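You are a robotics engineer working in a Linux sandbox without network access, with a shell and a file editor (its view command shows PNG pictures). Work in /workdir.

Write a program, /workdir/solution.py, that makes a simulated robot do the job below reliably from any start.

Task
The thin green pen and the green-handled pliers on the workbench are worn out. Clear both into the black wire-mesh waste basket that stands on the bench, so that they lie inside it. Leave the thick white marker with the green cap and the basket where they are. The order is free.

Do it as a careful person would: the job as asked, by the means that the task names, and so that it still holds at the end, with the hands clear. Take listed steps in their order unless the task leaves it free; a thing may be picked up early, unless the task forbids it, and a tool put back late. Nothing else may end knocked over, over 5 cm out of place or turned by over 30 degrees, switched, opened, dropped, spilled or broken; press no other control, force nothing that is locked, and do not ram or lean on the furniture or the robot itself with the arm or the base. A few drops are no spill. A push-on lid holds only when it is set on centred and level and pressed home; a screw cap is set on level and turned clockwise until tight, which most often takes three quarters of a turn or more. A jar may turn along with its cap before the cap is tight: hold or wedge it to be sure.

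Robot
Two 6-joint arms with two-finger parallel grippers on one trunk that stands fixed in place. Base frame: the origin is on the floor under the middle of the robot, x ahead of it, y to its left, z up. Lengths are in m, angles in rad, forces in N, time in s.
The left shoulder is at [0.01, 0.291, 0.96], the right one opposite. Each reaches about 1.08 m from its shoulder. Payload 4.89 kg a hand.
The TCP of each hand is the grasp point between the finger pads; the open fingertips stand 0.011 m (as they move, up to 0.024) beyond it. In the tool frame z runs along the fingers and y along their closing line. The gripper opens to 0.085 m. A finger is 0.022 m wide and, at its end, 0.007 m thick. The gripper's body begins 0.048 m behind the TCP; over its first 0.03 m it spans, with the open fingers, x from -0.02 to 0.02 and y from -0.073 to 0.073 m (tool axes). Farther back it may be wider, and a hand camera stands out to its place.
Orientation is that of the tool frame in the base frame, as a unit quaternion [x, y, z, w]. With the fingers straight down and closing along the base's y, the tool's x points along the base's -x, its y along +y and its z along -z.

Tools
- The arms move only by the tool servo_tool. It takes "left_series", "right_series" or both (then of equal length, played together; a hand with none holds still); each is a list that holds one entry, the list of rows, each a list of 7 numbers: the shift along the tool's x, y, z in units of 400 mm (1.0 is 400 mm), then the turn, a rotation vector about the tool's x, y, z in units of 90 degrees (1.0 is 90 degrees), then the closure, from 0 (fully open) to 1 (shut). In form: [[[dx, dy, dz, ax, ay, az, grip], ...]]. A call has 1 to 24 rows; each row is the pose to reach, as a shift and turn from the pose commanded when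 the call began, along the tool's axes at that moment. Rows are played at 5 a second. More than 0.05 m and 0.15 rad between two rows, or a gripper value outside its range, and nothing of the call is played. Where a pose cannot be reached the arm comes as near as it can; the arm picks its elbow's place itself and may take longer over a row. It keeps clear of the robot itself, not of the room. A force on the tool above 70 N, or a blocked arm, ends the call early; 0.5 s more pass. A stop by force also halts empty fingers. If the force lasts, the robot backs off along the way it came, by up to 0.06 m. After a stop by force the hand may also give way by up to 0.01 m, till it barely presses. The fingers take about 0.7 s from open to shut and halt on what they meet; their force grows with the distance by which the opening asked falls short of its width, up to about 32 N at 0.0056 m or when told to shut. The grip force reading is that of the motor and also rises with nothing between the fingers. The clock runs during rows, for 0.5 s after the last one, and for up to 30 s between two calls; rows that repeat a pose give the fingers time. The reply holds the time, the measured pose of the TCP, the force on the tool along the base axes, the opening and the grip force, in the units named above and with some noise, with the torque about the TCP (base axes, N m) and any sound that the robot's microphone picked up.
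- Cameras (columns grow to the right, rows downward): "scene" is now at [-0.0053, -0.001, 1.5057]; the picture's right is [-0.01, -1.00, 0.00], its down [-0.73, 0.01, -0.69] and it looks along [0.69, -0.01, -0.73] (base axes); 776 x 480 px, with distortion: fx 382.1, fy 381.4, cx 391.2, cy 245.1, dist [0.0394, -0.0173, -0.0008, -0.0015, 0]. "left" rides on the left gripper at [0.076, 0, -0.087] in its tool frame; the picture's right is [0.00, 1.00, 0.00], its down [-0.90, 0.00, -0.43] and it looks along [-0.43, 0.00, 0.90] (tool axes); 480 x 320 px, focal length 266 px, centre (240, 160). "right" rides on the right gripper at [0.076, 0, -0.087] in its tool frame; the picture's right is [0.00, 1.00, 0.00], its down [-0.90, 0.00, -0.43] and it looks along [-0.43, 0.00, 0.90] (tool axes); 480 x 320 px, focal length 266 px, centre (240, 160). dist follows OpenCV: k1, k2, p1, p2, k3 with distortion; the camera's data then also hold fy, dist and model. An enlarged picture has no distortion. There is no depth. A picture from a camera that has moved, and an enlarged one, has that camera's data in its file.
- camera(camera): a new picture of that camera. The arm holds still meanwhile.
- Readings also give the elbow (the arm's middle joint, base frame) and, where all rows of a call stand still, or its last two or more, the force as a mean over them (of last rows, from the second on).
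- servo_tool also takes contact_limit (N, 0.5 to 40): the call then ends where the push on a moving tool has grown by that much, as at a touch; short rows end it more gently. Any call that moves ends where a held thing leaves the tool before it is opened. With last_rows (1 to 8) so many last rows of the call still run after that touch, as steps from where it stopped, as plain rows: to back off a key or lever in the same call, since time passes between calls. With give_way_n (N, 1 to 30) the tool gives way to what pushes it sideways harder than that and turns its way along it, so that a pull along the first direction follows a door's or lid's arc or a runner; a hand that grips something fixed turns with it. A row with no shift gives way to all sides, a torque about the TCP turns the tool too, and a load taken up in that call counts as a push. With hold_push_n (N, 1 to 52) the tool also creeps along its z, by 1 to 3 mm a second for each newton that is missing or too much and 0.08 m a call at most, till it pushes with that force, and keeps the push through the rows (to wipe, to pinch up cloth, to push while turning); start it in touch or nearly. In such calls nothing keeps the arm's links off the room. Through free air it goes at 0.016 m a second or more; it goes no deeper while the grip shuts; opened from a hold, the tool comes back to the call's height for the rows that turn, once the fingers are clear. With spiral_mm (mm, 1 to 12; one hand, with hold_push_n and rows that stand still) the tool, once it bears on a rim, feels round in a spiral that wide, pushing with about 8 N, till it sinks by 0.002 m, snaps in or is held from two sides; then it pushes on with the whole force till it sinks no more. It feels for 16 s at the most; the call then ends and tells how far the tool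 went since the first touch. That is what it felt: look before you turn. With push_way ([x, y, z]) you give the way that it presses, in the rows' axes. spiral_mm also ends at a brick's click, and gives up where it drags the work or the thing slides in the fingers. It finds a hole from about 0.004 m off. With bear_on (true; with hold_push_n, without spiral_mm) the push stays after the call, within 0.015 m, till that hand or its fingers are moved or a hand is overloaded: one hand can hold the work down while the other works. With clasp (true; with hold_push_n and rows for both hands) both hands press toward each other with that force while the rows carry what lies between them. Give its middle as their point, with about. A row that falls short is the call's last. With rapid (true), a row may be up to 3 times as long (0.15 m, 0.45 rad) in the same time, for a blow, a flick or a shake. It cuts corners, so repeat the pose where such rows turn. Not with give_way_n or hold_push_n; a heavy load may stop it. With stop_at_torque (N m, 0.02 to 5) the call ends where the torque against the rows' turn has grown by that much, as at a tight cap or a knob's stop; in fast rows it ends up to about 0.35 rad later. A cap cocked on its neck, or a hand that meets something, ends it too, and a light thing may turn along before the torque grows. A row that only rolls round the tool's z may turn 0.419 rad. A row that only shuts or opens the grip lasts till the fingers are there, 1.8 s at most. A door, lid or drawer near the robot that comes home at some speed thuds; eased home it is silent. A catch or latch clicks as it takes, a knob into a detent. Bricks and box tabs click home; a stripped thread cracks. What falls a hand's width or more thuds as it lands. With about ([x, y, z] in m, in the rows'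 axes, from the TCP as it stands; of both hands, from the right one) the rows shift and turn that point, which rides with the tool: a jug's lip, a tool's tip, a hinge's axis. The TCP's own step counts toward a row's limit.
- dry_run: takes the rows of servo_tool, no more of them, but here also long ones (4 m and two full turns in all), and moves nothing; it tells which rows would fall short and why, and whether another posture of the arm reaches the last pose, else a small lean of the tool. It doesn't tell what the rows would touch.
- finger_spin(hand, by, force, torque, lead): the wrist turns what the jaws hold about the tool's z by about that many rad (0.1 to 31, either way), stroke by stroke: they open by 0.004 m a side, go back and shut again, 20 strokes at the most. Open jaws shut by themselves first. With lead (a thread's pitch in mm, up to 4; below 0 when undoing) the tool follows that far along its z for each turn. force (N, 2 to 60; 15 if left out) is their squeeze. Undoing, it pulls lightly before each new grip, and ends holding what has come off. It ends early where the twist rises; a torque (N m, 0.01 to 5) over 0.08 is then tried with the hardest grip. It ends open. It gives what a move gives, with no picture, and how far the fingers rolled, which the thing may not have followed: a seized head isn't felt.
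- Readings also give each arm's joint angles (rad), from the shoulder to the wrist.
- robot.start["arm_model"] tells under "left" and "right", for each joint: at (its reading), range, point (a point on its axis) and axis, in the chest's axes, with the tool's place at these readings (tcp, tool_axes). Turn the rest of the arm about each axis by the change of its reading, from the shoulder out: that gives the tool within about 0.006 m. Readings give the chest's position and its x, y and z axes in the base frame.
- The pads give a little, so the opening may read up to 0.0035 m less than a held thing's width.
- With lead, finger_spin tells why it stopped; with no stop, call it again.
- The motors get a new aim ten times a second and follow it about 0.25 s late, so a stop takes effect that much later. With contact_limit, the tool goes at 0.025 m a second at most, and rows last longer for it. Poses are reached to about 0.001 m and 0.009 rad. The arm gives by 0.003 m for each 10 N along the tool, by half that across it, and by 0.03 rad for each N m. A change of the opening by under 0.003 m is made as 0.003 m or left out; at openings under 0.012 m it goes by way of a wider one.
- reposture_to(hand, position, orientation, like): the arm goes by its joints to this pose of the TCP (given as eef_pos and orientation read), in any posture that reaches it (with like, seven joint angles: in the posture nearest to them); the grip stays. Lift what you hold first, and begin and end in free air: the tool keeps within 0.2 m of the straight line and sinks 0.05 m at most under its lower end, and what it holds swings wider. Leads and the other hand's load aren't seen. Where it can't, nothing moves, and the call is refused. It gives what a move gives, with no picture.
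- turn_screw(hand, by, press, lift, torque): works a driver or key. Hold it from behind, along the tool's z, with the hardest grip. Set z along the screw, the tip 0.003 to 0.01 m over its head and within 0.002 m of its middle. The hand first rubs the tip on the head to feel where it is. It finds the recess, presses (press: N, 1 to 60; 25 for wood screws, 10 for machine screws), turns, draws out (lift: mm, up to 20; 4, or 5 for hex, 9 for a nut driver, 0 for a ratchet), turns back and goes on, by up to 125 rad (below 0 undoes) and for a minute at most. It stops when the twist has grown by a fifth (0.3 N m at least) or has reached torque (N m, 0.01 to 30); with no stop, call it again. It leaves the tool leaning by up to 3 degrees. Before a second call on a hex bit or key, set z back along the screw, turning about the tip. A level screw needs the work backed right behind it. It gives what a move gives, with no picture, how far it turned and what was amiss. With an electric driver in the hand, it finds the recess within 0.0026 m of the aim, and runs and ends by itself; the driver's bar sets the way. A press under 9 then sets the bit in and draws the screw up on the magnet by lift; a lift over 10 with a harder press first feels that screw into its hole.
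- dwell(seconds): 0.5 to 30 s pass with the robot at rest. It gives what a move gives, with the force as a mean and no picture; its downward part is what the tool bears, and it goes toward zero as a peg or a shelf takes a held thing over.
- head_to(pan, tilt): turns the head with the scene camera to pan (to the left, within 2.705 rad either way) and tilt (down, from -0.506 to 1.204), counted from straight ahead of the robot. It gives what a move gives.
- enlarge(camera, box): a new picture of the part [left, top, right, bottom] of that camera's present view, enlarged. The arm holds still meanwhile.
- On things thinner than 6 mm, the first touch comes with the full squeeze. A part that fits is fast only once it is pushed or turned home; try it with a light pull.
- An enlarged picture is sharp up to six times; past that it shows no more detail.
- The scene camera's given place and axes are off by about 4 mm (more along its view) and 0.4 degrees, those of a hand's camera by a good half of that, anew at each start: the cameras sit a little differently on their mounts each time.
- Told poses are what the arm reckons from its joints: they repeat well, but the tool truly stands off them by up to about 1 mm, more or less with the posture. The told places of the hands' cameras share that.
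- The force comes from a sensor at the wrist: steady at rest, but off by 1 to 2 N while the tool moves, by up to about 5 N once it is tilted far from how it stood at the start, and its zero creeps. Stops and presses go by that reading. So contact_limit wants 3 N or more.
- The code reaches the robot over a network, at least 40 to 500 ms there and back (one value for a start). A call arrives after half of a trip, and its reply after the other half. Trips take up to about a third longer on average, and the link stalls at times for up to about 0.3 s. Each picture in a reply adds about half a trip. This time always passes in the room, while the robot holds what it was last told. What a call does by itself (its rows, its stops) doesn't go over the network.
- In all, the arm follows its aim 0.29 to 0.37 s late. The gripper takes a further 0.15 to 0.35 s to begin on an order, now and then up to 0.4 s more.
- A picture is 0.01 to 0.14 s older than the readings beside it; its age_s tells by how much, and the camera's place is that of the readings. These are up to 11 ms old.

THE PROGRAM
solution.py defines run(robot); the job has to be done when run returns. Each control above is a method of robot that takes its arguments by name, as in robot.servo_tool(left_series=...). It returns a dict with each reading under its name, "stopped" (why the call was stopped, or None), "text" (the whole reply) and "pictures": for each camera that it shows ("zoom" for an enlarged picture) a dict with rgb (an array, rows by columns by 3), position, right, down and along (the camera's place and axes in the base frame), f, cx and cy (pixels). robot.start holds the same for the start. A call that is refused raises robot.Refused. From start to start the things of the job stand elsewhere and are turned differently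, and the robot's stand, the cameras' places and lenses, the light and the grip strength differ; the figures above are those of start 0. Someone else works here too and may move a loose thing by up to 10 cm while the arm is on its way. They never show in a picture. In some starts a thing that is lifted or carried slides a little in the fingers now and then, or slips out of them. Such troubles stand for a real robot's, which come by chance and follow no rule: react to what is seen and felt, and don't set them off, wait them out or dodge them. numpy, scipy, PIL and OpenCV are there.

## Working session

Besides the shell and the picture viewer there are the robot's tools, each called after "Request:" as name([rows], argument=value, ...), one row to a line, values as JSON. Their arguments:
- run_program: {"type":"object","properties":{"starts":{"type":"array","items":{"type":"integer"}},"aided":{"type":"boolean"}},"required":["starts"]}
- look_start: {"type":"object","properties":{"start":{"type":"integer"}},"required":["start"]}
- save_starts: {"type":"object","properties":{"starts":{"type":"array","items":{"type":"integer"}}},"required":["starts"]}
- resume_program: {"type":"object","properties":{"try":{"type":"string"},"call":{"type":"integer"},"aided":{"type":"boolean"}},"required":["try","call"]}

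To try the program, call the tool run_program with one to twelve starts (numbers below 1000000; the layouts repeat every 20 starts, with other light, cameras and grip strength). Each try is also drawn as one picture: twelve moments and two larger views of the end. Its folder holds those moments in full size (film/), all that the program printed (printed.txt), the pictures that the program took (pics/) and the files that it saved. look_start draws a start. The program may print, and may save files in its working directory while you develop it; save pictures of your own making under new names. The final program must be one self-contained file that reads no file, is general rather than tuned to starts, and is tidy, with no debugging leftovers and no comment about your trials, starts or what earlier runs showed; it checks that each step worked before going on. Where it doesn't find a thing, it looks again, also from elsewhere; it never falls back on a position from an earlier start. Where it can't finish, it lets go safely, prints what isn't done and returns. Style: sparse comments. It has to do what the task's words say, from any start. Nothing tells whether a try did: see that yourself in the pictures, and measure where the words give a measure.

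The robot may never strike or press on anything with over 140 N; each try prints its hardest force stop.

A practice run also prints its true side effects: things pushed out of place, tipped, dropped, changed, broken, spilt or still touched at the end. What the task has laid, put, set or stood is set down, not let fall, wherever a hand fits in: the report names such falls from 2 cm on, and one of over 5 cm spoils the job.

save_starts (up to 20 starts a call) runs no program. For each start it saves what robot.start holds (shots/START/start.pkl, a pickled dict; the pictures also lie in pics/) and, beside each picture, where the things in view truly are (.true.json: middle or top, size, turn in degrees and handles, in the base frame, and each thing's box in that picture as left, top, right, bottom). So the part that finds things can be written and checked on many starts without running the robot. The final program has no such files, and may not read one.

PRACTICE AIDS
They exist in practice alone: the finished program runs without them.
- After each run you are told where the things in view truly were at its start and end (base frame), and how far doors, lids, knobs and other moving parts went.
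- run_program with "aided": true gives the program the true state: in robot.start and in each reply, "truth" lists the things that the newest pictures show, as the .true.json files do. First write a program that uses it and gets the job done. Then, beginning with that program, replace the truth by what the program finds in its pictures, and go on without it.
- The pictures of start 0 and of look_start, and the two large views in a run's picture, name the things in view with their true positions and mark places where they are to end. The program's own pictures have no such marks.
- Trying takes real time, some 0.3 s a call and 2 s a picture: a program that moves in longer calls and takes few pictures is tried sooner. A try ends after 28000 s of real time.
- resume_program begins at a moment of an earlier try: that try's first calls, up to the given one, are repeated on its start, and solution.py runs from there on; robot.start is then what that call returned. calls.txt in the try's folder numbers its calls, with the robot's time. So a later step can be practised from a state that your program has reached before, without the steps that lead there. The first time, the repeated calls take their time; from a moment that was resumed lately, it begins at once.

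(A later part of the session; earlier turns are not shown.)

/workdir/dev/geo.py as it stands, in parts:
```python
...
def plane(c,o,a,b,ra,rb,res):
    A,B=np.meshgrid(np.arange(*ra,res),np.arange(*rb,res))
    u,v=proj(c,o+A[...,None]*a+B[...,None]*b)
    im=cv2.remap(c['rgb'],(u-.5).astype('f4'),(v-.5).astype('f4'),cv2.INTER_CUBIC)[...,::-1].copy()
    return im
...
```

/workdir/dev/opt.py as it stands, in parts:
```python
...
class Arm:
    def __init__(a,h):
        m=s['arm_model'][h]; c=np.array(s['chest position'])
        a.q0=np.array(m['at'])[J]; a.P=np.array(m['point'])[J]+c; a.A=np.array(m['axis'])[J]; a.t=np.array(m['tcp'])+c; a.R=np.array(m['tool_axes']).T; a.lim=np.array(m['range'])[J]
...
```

```bash
cd /workdir; grep PROBE runs/004_start8/printed.txt
```

```text
PROBE left (0, 0, 0, 0) 6 [ 6.707e-01 -3.000e-04  8.833e-01] [0.67  0.    0.925] [(120.8, 59), (61.2, 100), (55.4, 62), (64.6, 0)] [-0.2, 0.1, 0.4] ['the left forearm leant on something, up to 6 N']
PROBE left (0, 0, 0.03, 0) 3 [ 0.6963 -0.0125  0.8885] [0.67  0.    0.925] [(92.2, 55), (81.8, 100), (60.9, 83), (63.5, 0)] [0.1, 0.1, 0.2] ['the left forearm leant on something, up to 7 N']
PROBE left (0, 0, 0.02, 0.03) 10 [0.7019 0.019  0.8746] [0.671 0.    0.925] [(87.1, 64), (60.5, 100), (45.8, 54), (65.8, 0)] [0.1, 0.2, 0.6] ['the left forearm leant on something, up to 5 N']
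PROBE left (0, 0, 0.02, -0.03) 3 [ 0.6757 -0.0354  0.8889] [0.67  0.    0.925] [(86.3, 54), (72.7, 100), (60.7, 100), (60.7, 0)] [0.1, -0.2, 1.0] ['the left forearm leant on something, up to 10 N']
PROBE left (10, 0, 0.0, 0) 3 [0.6702 0.     0.8754] [0.67  0.    0.925] [(87.7, 77), (90.4, 100), (60.8, 88), (62.2, 0)] [0.0, -0.1, 0.6] ['the left forearm leant on something, up to 14 N']
PROBE left (20, 0, -0.03, 0) 3 [0.6427 0.0133 0.8691] [0.67  0.    0.925] [(75.3, 98), (75.4, 0), (60.7, 94), (61.2, 0)] [-0.4, -0.4, 0.5] ['the left forearm leant on something, up to 7 N']
PROBE left (20, 0, -0.05, 0) 3 [0.6258 0.0199 0.8693] [0.671 0.    0.925] [(93.7, 100), (88.0, 100), (60.9, 88), (62.4, 0)] [-0.7, -0.6, 1.1] ['the left forearm leant on something, up to 12 N']
PROBE left (25, 0, -0.055, 0) 3 [0.6211 0.0213 0.8689] [ 0.671 -0.001  0.925] [(78.6, 100), (78.6, 0), (60.5, 92), (61.2, 0)] [-0.3, -1.3, 1.0] ['the left forearm leant on something, up to 7 N']
PROBE left (15, 8, -0.03, 0) 9 [0.6448 0.011  0.8604] [ 0.671 -0.001  0.925] [(77.9, 98), (73.3, 100), (48.4, 61), (65.0, 0)] [-0.1, -0.5, 0.6] ['the left forearm leant on something, up to 5 N']
PROBE left (15, -8, -0.03, 0) 3 [0.644  0.0104 0.871 ] [ 0.671 -0.001  0.925] [(81.9, 90), (79.9, 100), (60.2, 100), (60.2, 0)] [0.0, -0.1, 0.5] ['the left forearm leant on something, up to 4 N']
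PROBE right (0, 0, 0, 0) 6 [ 6.703e-01 -4.000e-04  8.827e-01] [ 0.671 -0.001  0.925] [(120.8, 59), (61.2, 100), (55.3, 62), (64.5, 0)] [-0.2, -0.4, -0.4] ['the right forearm leant on something, up to 6 N']
PROBE right (0, 0, 0.03, 0) 3 [0.7002 0.0117 0.8891] [0.672 0.    0.925] [(91.7, 54), (81.9, 100), (61.0, 83), (63.6, 0)] [0.7, -0.6, -0.2] ['the right forearm leant on something, up to 7 N']
PROBE right (0, 0, 0.02, 0.03) 11 [ 0.703  -0.0199  0.8723] [0.672 0.    0.925] [(85.4, 66), (60.7, 100), (44.6, 55), (64.6, 0)] [0.5, -1.5, -0.4] ['the right forearm leant on something, up to 5 N']
PROBE right (0, 0, 0.02, -0.03) 3 [0.6783 0.037  0.8885] [0.672 0.002 0.925] [(85.9, 55), (72.7, 100), (60.4, 100), (60.4, 0)] [0.2, -0.9, -0.3] ['the right forearm leant on something, up to 10 N']
PROBE right (10, 0, 0.0, 0) 3 [6.724e-01 6.000e-04 8.752e-01] [0.672 0.001 0.925] [(86.8, 77), (91.2, 100), (60.9, 89), (62.2, 0)] [0.3, 0.1, 0.0] ['the right forearm leant on something, up to 11 N']
PROBE right (20, 0, -0.03, 0) 3 [ 0.6446 -0.0113  0.8691] [0.672 0.001 0.925] [(76.0, 97), (76.0, 0), (60.7, 92), (61.3, 0)] [0.2, 0.7, -1.1] ['the right forearm leant on something, up to 7 N']
PROBE right (20, 0, -0.05, 0) 3 [ 0.6291 -0.0214  0.8694] [0.674 0.    0.925] [(94.7, 100), (87.3, 100), (61.0, 86), (62.9, 0)] [0.6, 0.4, -0.9] ['the right forearm leant on something, up to 13 N']
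PROBE right (25, 0, -0.055, 0) 3 [ 0.6226 -0.0229  0.8688] [ 0.673 -0.001  0.925] [(78.3, 100), (78.3, 0), (60.4, 92), (61.1, 0)] [0.2, 0.8, 0.4] ['the right forearm leant on something, up to 8 N']
PROBE right (15, 8, -0.03, 0) 10 [ 0.6465 -0.0129  0.8593] [ 0.674 -0.001  0.925] [(80.7, 99), (71.0, 100), (47.2, 61), (63.9, 0)] [0.5, 0.4, -0.5] ['the right forearm leant on something, up to 7 N']
PROBE right (15, -8, -0.03, 0) 4 [ 0.646  -0.0117  0.8703] [0.673 0.    0.925] [(83.3, 91), (78.9, 100), (59.1, 100), (59.1, 0)] [0.5, 0.0, -0.2] ['the right forearm leant on something, up to 10 N']
```

Request:
save_starts(starts=[20,21,22,23,24,25,26,27,28,29,30,31,32,33,34,35,36,37,38,39])

```text
shots/20: start.pkl, pics/000_scene.true.json, pics/000_right.true.json, pics/000_left.true.json
shots/21: start.pkl, pics/000_scene.true.json, pics/000_right.true.json, pics/000_left.true.json
shots/22: start.pkl, pics/000_scene.true.json, pics/000_right.true.json, pics/000_left.true.json
shots/23: start.pkl, pics/000_scene.true.json, pics/000_right.true.json, pics/000_left.true.json
shots/24: start.pkl, pics/000_scene.true.json, pics/000_right.true.json, pics/000_left.true.json
shots/25: start.pkl, pics/000_scene.true.json, pics/000_right.true.json, pics/000_left.true.json
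shots/26: start.pkl, pics/000_scene.true.json, pics/000_right.true.json, pics/000_left.true.json
shots/27: start.pkl, pics/000_scene.true.json, pics/000_right.true.json, pics/000_left.true.json
shots/28: start.pkl, pics/000_scene.true.json, pics/000_right.true.json, pics/000_left.true.json
shots/29: start.pkl, pics/000_scene.true.json, pics/000_right.true.json, pics/000_left.true.json
shots/30: start.pkl, pics/000_scene.true.json, pics/000_right.true.json, pics/000_left.true.json
shots/31: start.pkl, pics/000_scene.true.json, pics/000_right.true.json, pics/000_left.true.json
shots/32: start.pkl, pics/000_scene.true.json, pics/000_right.true.json, pics/000_left.true.json
shots/33: start.pkl, pics/000_scene.true.json, pics/000_right.true.json, pics/000_left.true.json
shots/34: start.pkl, pics/000_scene.true.json, pics/000_right.true.json, pics/000_left.true.json
shots/35: start.pkl, pics/000_scene.true.json, pics/000_right.true.json, pics/000_left.true.json
shots/36: start.pkl, pics/000_scene.true.json, pics/000_right.true.json, pics/000_left.true.json
shots/37: start.pkl, pics/000_scene.true.json, pics/000_right.true.json, pics/000_left.true.json
shots/38: start.pkl, pics/000_scene.true.json, pics/000_right.true.json, pics/000_left.true.json
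shots/39: start.pkl, pics/000_scene.true.json, pics/000_right.true.json, pics/000_left.true.json
```

```bash
cd /workdir; grep left_ft_torque runs/003_start0/printed.txt | head -4
cat > dev/p1_see.py <<'E'
"""Clears the green pen and the green-handled pliers into the mesh waste basket."""
from collections import namedtuple
from itertools import product

import cv2
import numpy as np
from scipy.spatial.transform import Rotation

BENCH = 0.78
BENCH_AREA = (0.40, 1.15, -0.85, 0.85)
UP = np.array([0.0, 0.0, 1.0])

# The basket's rings: radius, height over the bench, half thickness, half height.
RIM = (0.126, 0.283, 0.004, 0.007)
FOOT = (0.105, 0.015, 0.002, 0.015)
BASKET_FLOOR = 0.004

# Shapes in a thing's own frame, x toward its tip. Strokes are its green parts' middle lines.
Thing = namedtuple("Thing", "name strokes radius dark half_length width height hold opening")
HANDLE = np.array([[-0.074, 0.0195], [-0.045, 0.020], [-0.020, 0.019], [0.012, 0.0145]])
PLIERS = Thing("pliers", (HANDLE, HANDLE * [1, -1]), 0.0063, None,
               half_length=0.086, width=0.049, height=0.008, hold=0.004, opening=0.074)
PEN = Thing("pen", (np.array([[-0.0595, 0.0], [0.0145, 0.0]]),), 0.0048, (0.024, 0.048),
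            half_length=0.071, width=0.010, height=0.005, hold=0.002, opening=0.032)

Spot = namedtuple("Spot", "xy yaw score")


def unit(v):
    return v / np.linalg.norm(v, axis=-1, keepdims=True)


def heading(angle):
    return np.stack([np.cos(angle), np.sin(angle), np.zeros_like(angle)], axis=-1)


def wrap(angle):
    return (angle + np.pi) % (2 * np.pi) - np.pi


def lattice(*axes):
    return np.stack(np.meshgrid(*axes, indexing="ij"), axis=-1).reshape(-1, len(axes))


def span(half, step):
    return np.arange(-round(half / step), round(half / step) + 1) * step


def around(xy, half):
    return xy[0] - half, xy[0] + half, xy[1] - half, xy[1] + half


# ---------------------------------------------------------------- seeing

def project(picture, points):
    """Pixel columns and rows of base-frame points; far outside for those behind the camera."""
    ray = points - picture["position"]
    depth = np.maximum(ray @ picture["along"], 1e-3)
    x = np.clip(ray @ picture["right"] / depth, -1.7, 1.7)
    y = np.clip(ray @ picture["down"] / depth, -1.2, 1.2)
    if picture.get("dist") is not None:
        k1, k2, p1, p2, k3 = picture["dist"]
        r = x * x + y * y
        k = 1 + r * (k1 + r * (k2 + r * k3))
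        x, y = (x * k + 2 * p1 * x * y + p2 * (r + 2 * x * x),
                y * k + 2 * p2 * x * y + p1 * (r + 2 * y * y))
    return picture["f"] * x + picture["cx"], picture.get("fy", picture["f"]) * y + picture["cy"]


def colours(picture, points, blur):
    """Colours at a 2-D array of points, and which of the points are in the picture."""
    image = cv2.GaussianBlur(np.asarray(picture["rgb"], np.float32), (0, 0), blur)
    u, v = project(picture, points)
    shown = (u > 1) & (u < image.shape[1] - 1) & (v > 1) & (v < image.shape[0] - 1)
    return cv2.remap(image, np.float32(u - 0.5), np.float32(v - 0.5), cv2.INTER_LINEAR), shown


def ring_contrast(picture, centres, ring, gap):
    """How well the two outlines of a black ring show at each of the centres."""
    radius, height, half_thick, half_high = ring
    out = heading(np.linspace(0, 2 * np.pi, 60, endpoint=False))
    line = np.c_[centres, np.full(len(centres), BENCH + height)][:, None] + radius * out
    ray = line - picture["position"]
    across = unit(np.cross(ray, np.cross(UP, out)))
    half = np.hypot(half_thick * np.sum(across * out, axis=-1), half_high * across[..., 2])
    blur = max(0.6, 0.5 * gap * picture["f"] / np.linalg.norm(ray, axis=-1).mean())
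    total = 0
    for side in (-1, 1):
        on, _ = colours(picture, line + side * across * np.maximum(half - gap, 0)[..., None], blur)
        off, shown = colours(picture, line + side * across * (half + gap)[..., None], blur)
        lighter = 2 * (off.max(-1) - on.max(-1)) - 1.3 * (off.min(-1) - on.min(-1))
        black = np.exp(-(np.ptp(on, axis=-1) / 70) ** 2)
        total = total + np.mean(shown * black * np.tanh(lighter / 90), axis=1) / 2
    return total


def find_basket(picture, area):
    def best(centres, gap):
        score = (ring_contrast(picture, centres, RIM, gap)
                 + ring_contrast(picture, centres, FOOT, gap))
        return centres[score.argmax()], score.max()

    xy, _ = best(lattice(np.arange(*area[:2], 0.008), np.arange(*area[2:], 0.008)), 0.007)
    xy, score = best(xy + lattice(span(0.012, 0.002), span(0.012, 0.002)), 0.004)
    xy, _ = best(xy + lattice(span(0.003, 0.0005), span(0.003, 0.0005)), 0.002)
    return Spot(xy, 0.0, score)


def stroke_distance(thing, points):
    """Distance of points in the thing's frame from its green parts; below zero inside them."""
    nearest = np.inf
    for stroke in thing.strokes:
        for a, b in zip(stroke, stroke[1:]):
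            t = np.clip((points - a) @ (b - a) / np.sum((b - a) ** 2), 0, 1)
            nearest = np.minimum(nearest, np.linalg.norm(points - a - t[..., None] * (b - a), axis=-1))
    return nearest - thing.radius


class TopView:
    """A picture laid flat onto a level plane."""

    def __init__(self, picture, area, z):
        self.origin, self.cell = np.array([area[0], area[2]]), 0.001
        xs, ys = np.arange(*area[:2], self.cell), np.arange(*area[2:], self.cell)
        points = lattice(xs, ys, [z]).reshape(len(xs), len(ys), 3)
        rgb, shown = colours(picture, points, 0.6)
        red, green, blue = np.moveaxis(rgb, -1, 0)
        excess = np.minimum(green - red, green - blue - 0.15 * green) / (green + 20)
        self.xy = points[..., :2]
        self.green = cv2.GaussianBlur(np.float32(np.clip(excess / 0.14, 0, 1) * shown), (0, 0), 0.8)
        self.light = rgb.max(-1)

    def read(self, layer, places, points):
        """The layer's mean over points of a thing's frame, for each place (x, y, yaw)."""
        x, y, yaw = np.float32(places - np.r_[self.origin, 0]).T[:, :, None]
        a, b = np.float32(points).T
        rows = (x + np.cos(yaw) * a - np.sin(yaw) * b) / self.cell
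        columns = (y + np.sin(yaw) * a + np.cos(yaw) * b) / self.cell
        return cv2.remap(layer, columns, rows, cv2.INTER_LINEAR).mean(axis=1)

    def matcher(self, thing, step):
        points = lattice(span(0.1, step), span(0.04, step))
        distance = stroke_distance(thing, points)
        inside, beside = points[distance < 0], points[(distance > 0.001) & (distance < 0.009)]

        def score(places):
            value = self.read(self.green, places, inside) - self.read(self.green, places, beside)
            if thing.dark:
                along = np.linspace(*thing.dark, 6)
                grip = self.read(self.light, places, lattice(along, [-0.0015, 0.0015]))
                barrel = self.read(self.light, places, inside[::5])
                value *= np.interp(grip / (barrel + 1), [0.7, 1.0], [1, 0.5])
            return value
        return score

    def fit(self, thing):
        seeds = self.xy[::3, ::3][self.green[::3, ::3] > 0.5]
        seeds = seeds[::1 + len(seeds) // 4000]
        if not len(seeds):
            return Spot(self.origin, 0.0, 0.0)
        rough, fine = self.matcher(thing, 0.004), self.matcher(thing, 0.0015)
        a, b = thing.strokes[0].mean(axis=0)
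        guesses = []
        for yaw in np.radians(np.arange(0, 360, 5)):
            middles = seeds - (a * heading(yaw) + b * heading(yaw + np.pi / 2))[:2]
            places = np.c_[middles, np.full(len(seeds), yaw)]
            score = rough(places)
            guesses.append((score.max(), *places[score.argmax()]))
        spots = []
        for _, *place in sorted(guesses)[-5:]:
            for step, turn in ((0.0015, 0.02), (0.0004, 0.005)):
                places = place + lattice(span(3 * step, step), span(3 * step, step), span(3 * turn, turn))
                score = fine(places)
                place = places[score.argmax()]
            spots.append(Spot(place[:2], wrap(place[2]), score.max()))
        return max(spots, key=lambda spot: spot.score)

    def erase(self, thing, spot):
        axes = heading(spot.yaw + np.array([0, np.pi / 2]))[:, :2]
        green = self.green > 0
        self.green[green] *= stroke_distance(thing, (self.xy[green] - spot.xy) @ axes.T) > 0.002


def find_thing(picture, thing, area, ground=BENCH):
    view = TopView(picture, area, ground + thing.height)
    if thing is PEN:
        # One handle of the pliers looks much like the pen's barrel.
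        pliers = view.fit(PLIERS)
        if pliers.score > 0.55:
            view.erase(PLIERS, pliers)
    return view.fit(thing)
E
cat > dev/t1.py <<'E'
import sys,json,pickle,time; sys.path.insert(0,'dev')
from p1_see import *
for i in range(int(sys.argv[1]),int(sys.argv[2])):
    s=pickle.load(open(f'shots/{i}/start.pkl','rb')); T={t['name']:t for t in json.load(open(f'shots/{i}/pics/000_scene.true.json'))['things']}
    p=s['pictures']['scene']; t=time.time(); b=find_basket(p,BENCH_AREA); t1=time.time()
    c=T['waste paper basket']['centre']
    f=max(find_basket(p,(.4,1.15,-.85,c[1]-.06)).score,find_basket(p,(.4,1.15,c[1]+.06,.85)).score)
    o=f"{i} B {b.score:.2f}/{f:.2f} {np.round((b.xy-c[:2])*1000)}"
    for th in (PLIERS,PEN):
        t2=time.time(); r=find_thing(p,th,BENCH_AREA); t3=time.time()
        v=TopView(p,BENCH_AREA,BENCH+th.height)
        for n in ('pen','pliers'): v.green[np.linalg.norm(v.xy-T[n]['centre'][:2],axis=-1)<.1]=0
        o+=f" | {th.name} {r.score:.2f}/{v.fit(th).score:.2f} {np.round((r.xy-T[th.name]['centre'][:2])*1000)} {np.degrees(wrap(r.yaw-np.radians(T[th.name]['yaw']))):.0f}"
    print(o,f'{t1-t:.1f} {t3-t2:.1f}')
E
python3 dev/t1.py 0 40
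```

```text
left_ft_torque: [0.08, 0.02, 0.01]
left_ft_torque: [0.02, 0.04, -0.01]
left_ft_torque: [0.14, 0.02, 0.02]
left_ft_torque: [0.0, 0.0, 0.01]
0 B 0.68/0.21 [-4.  6.] | pliers 0.87/0.22 [-1. -8.] 1 | pen 0.68/0.39 [5. 3.] 0 2.8 0.7
1 B 0.70/0.24 [18.  4.] | pliers 0.47/0.23 [11. 12.] -4 | pen 0.50/0.39 [8. 3.] 1 3.0 0.7
2 B 0.45/0.21 [-12.   3.] | pliers 0.74/0.23 [-2. -2.] -1 | pen 0.57/0.37 [-4.  4.] -0 2.6 1.4
3 B 0.58/0.22 [-7.  8.] | pliers 0.84/0.23 [-15.  -2.] -0 | pen 0.62/0.39 [-4.  9.] 1 2.9 0.7
4 B 0.62/0.21 [-4.  2.] | pliers 0.83/0.23 [  0. -12.] 0 | pen 0.80/0.39 [-1.  4.] -0 2.7 0.8
5 B 0.71/0.24 [9. 1.] | pliers 0.65/0.27 [8. 8.] 1 | pen 0.49/0.39 [ 6. -4.] -0 2.8 0.9
6 B 0.71/0.23 [6. 2.] | pliers 0.76/0.28 [-5.  7.] 0 | pen 0.75/0.38 [8. 2.] -1 2.5 0.8
7 B 0.75/0.27 [-0.  6.] | pliers 0.84/0.29 [8. 0.] -0 | pen 0.75/0.40 [1. 4.] -0 3.4 0.8
8 B 0.68/0.22 [10.  4.] | pliers 0.84/0.25 [20. -5.] 0 | pen 0.57/0.40 [14. -1.] -2 2.9 0.6
9 B 0.55/0.20 [-12.  -1.] | pliers 0.81/0.22 [ -0. -12.] 0 | pen 0.47/0.39 [-10.  -3.] -3 2.7 0.8
10 B 0.61/0.21 [-8.  4.] | pliers 0.83/0.27 [-2. -6.] -1 | pen 0.61/0.40 [-12.   2.] -3 2.9 0.8
11 B 0.78/0.22 [-5.  5.] | pliers 0.57/0.24 [-7.  5.] -4 | pen 0.74/0.37 [5. 6.] 0 2.5 0.8
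12 B 0.65/0.22 [15.  8.] | pliers 0.69/0.25 [9. 0.] 0 | pen 0.82/0.39 [15.  6.] 0 2.6 0.8
13 B 0.68/0.26 [-6. -2.] | pliers 0.81/0.24 [-6.  5.] 0 | pen 0.80/0.38 [-6. -4.] 1 2.5 1.0
14 B 0.69/0.23 [-1.  3.] | pliers 0.43/0.20 [-19.  -5.] 0 | pen 0.67/0.41 [-0. -2.] -2 2.6 0.8
15 B 0.67/0.24 [-1. -4.] | pliers 0.77/0.27 [-2.  5.] 0 | pen 0.66/0.41 [-3. -4.] 1 2.4 0.7
16 B 0.70/0.21 [-2.  2.] | pliers 0.68/0.23 [-14.  -4.] -0 | pen 0.84/0.41 [ 3. -1.] 0 2.5 0.7
17 B 0.73/0.24 [-2.  0.] | pliers 0.68/0.24 [1. 5.] 2 | pen 0.83/0.40 [ 3. -2.] -1 3.0 0.8
18 B 0.71/0.19 [-4. -1.] | pliers 0.61/0.25 [-5. -1.] -1 | pen 0.65/0.39 [-1. -9.] -2 3.3 1.0
19 B 0.61/0.24 [-18. -12.] | pliers 0.70/0.25 [ -9. -10.] -1 | pen 0.55/0.38 [-22.  -9.] -2 2.6 0.7
20 B 0.75/0.22 [6. 7.] | pliers 0.84/0.26 [7. 1.] 1 | pen 0.41/0.36 [6. 0.] -1 2.4 0.6
21 B 0.61/0.24 [-10.  -3.] | pliers 0.66/0.22 [-3.  5.] 2 | pen 0.48/0.38 [-10.  -0.] -0 2.3 0.8
22 B 0.61/0.24 [-4.  7.] | pliers 0.82/0.27 [5. 7.] 1 | pen 0.51/0.39 [-0.  4.] 1 2.5 0.7
23 B 0.76/0.23 [-3. -1.] | pliers 0.77/0.28 [-5. -0.] -1 | pen 0.48/0.39 [-7. -0.] 0 2.7 0.6
24 B 0.67/0.23 [ 0. -2.] | pliers 0.82/0.24 [  7. -12.] -1 | pen 0.79/0.34 [ 5. -2.] -0 2.3 0.9
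25 B 0.74/0.22 [5. 7.] | pliers 0.63/0.28 [ 9. 14.] 1 | pen 0.40/0.40 [  93. -171.] 55 3.1 0.7
26 B 0.80/0.24 [-8.  2.] | pliers 0.84/0.23 [-15.   2.] -0 | pen 0.73/0.37 [-4.  2.] -1 2.7 0.7
27 B 0.70/0.22 [-0.  3.] | pliers 0.82/0.26 [11. -2.] 0 | pen 0.85/0.40 [1. 2.] -1 2.3 0.8
28 B 0.69/0.26 [-20.   0.] | pliers 0.82/0.26 [-12.  -9.] 0 | pen 0.39/0.39 [  31. -206.] -104 2.4 0.6
29 B 0.66/0.21 [3. 6.] | pliers 0.83/0.24 [5. 2.] 1 | pen 0.55/0.38 [ 5. -1.] -1 2.5 0.7
30 B 0.69/0.20 [13.  8.] | pliers 0.84/0.29 [17.  2.] -1 | pen 0.43/0.40 [10.  0.] -3 2.5 0.8
31 B 0.63/0.21 [-8. -5.] | pliers 0.56/0.25 [ -5. -11.] -4 | pen 0.80/0.39 [-2. -5.] -1 2.8 0.7
32 B 0.67/0.23 [3. 3.] | pliers 0.66/0.28 [-2. -7.] 0 | pen 0.84/0.41 [4. 3.] -0 2.7 0.9
33 B 0.67/0.19 [ 1. -2.] | pliers 0.73/0.26 [-7.  9.] 1 | pen 0.65/0.39 [-2. -6.] 1 2.5 0.8
34 B 0.64/0.25 [-2. 10.] | pliers 0.60/0.25 [-9.  3.] -1 | pen 0.55/0.40 [2. 8.] -2 2.7 1.1
35 B 0.62/0.22 [ 3. -5.] | pliers 0.74/0.26 [1. 4.] 0 | pen 0.79/0.41 [-1. -4.] 1 2.9 0.9
36 B 0.69/0.26 [ 7. -2.] | pliers 0.67/0.27 [-2. -9.] -0 | pen 0.83/0.42 [13. -6.] -0 3.1 0.8
37 B 0.66/0.27 [4. 9.] | pliers 0.63/0.28 [ 9. 18.] 3 | pen 0.85/0.37 [14. 10.] 0 3.1 1.2
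38 B 0.66/0.24 [-12.   3.] | pliers 0.64/0.23 [-3.  3.] -1 | pen 0.75/0.40 [-14.   2.] -2 3.1 1.1
39 B 0.66/0.24 [16. -1.] | pliers 0.60/0.26 [20.  9.] -2 | pen 0.53/0.38 [10. -9.] -3 3.3 0.9
```

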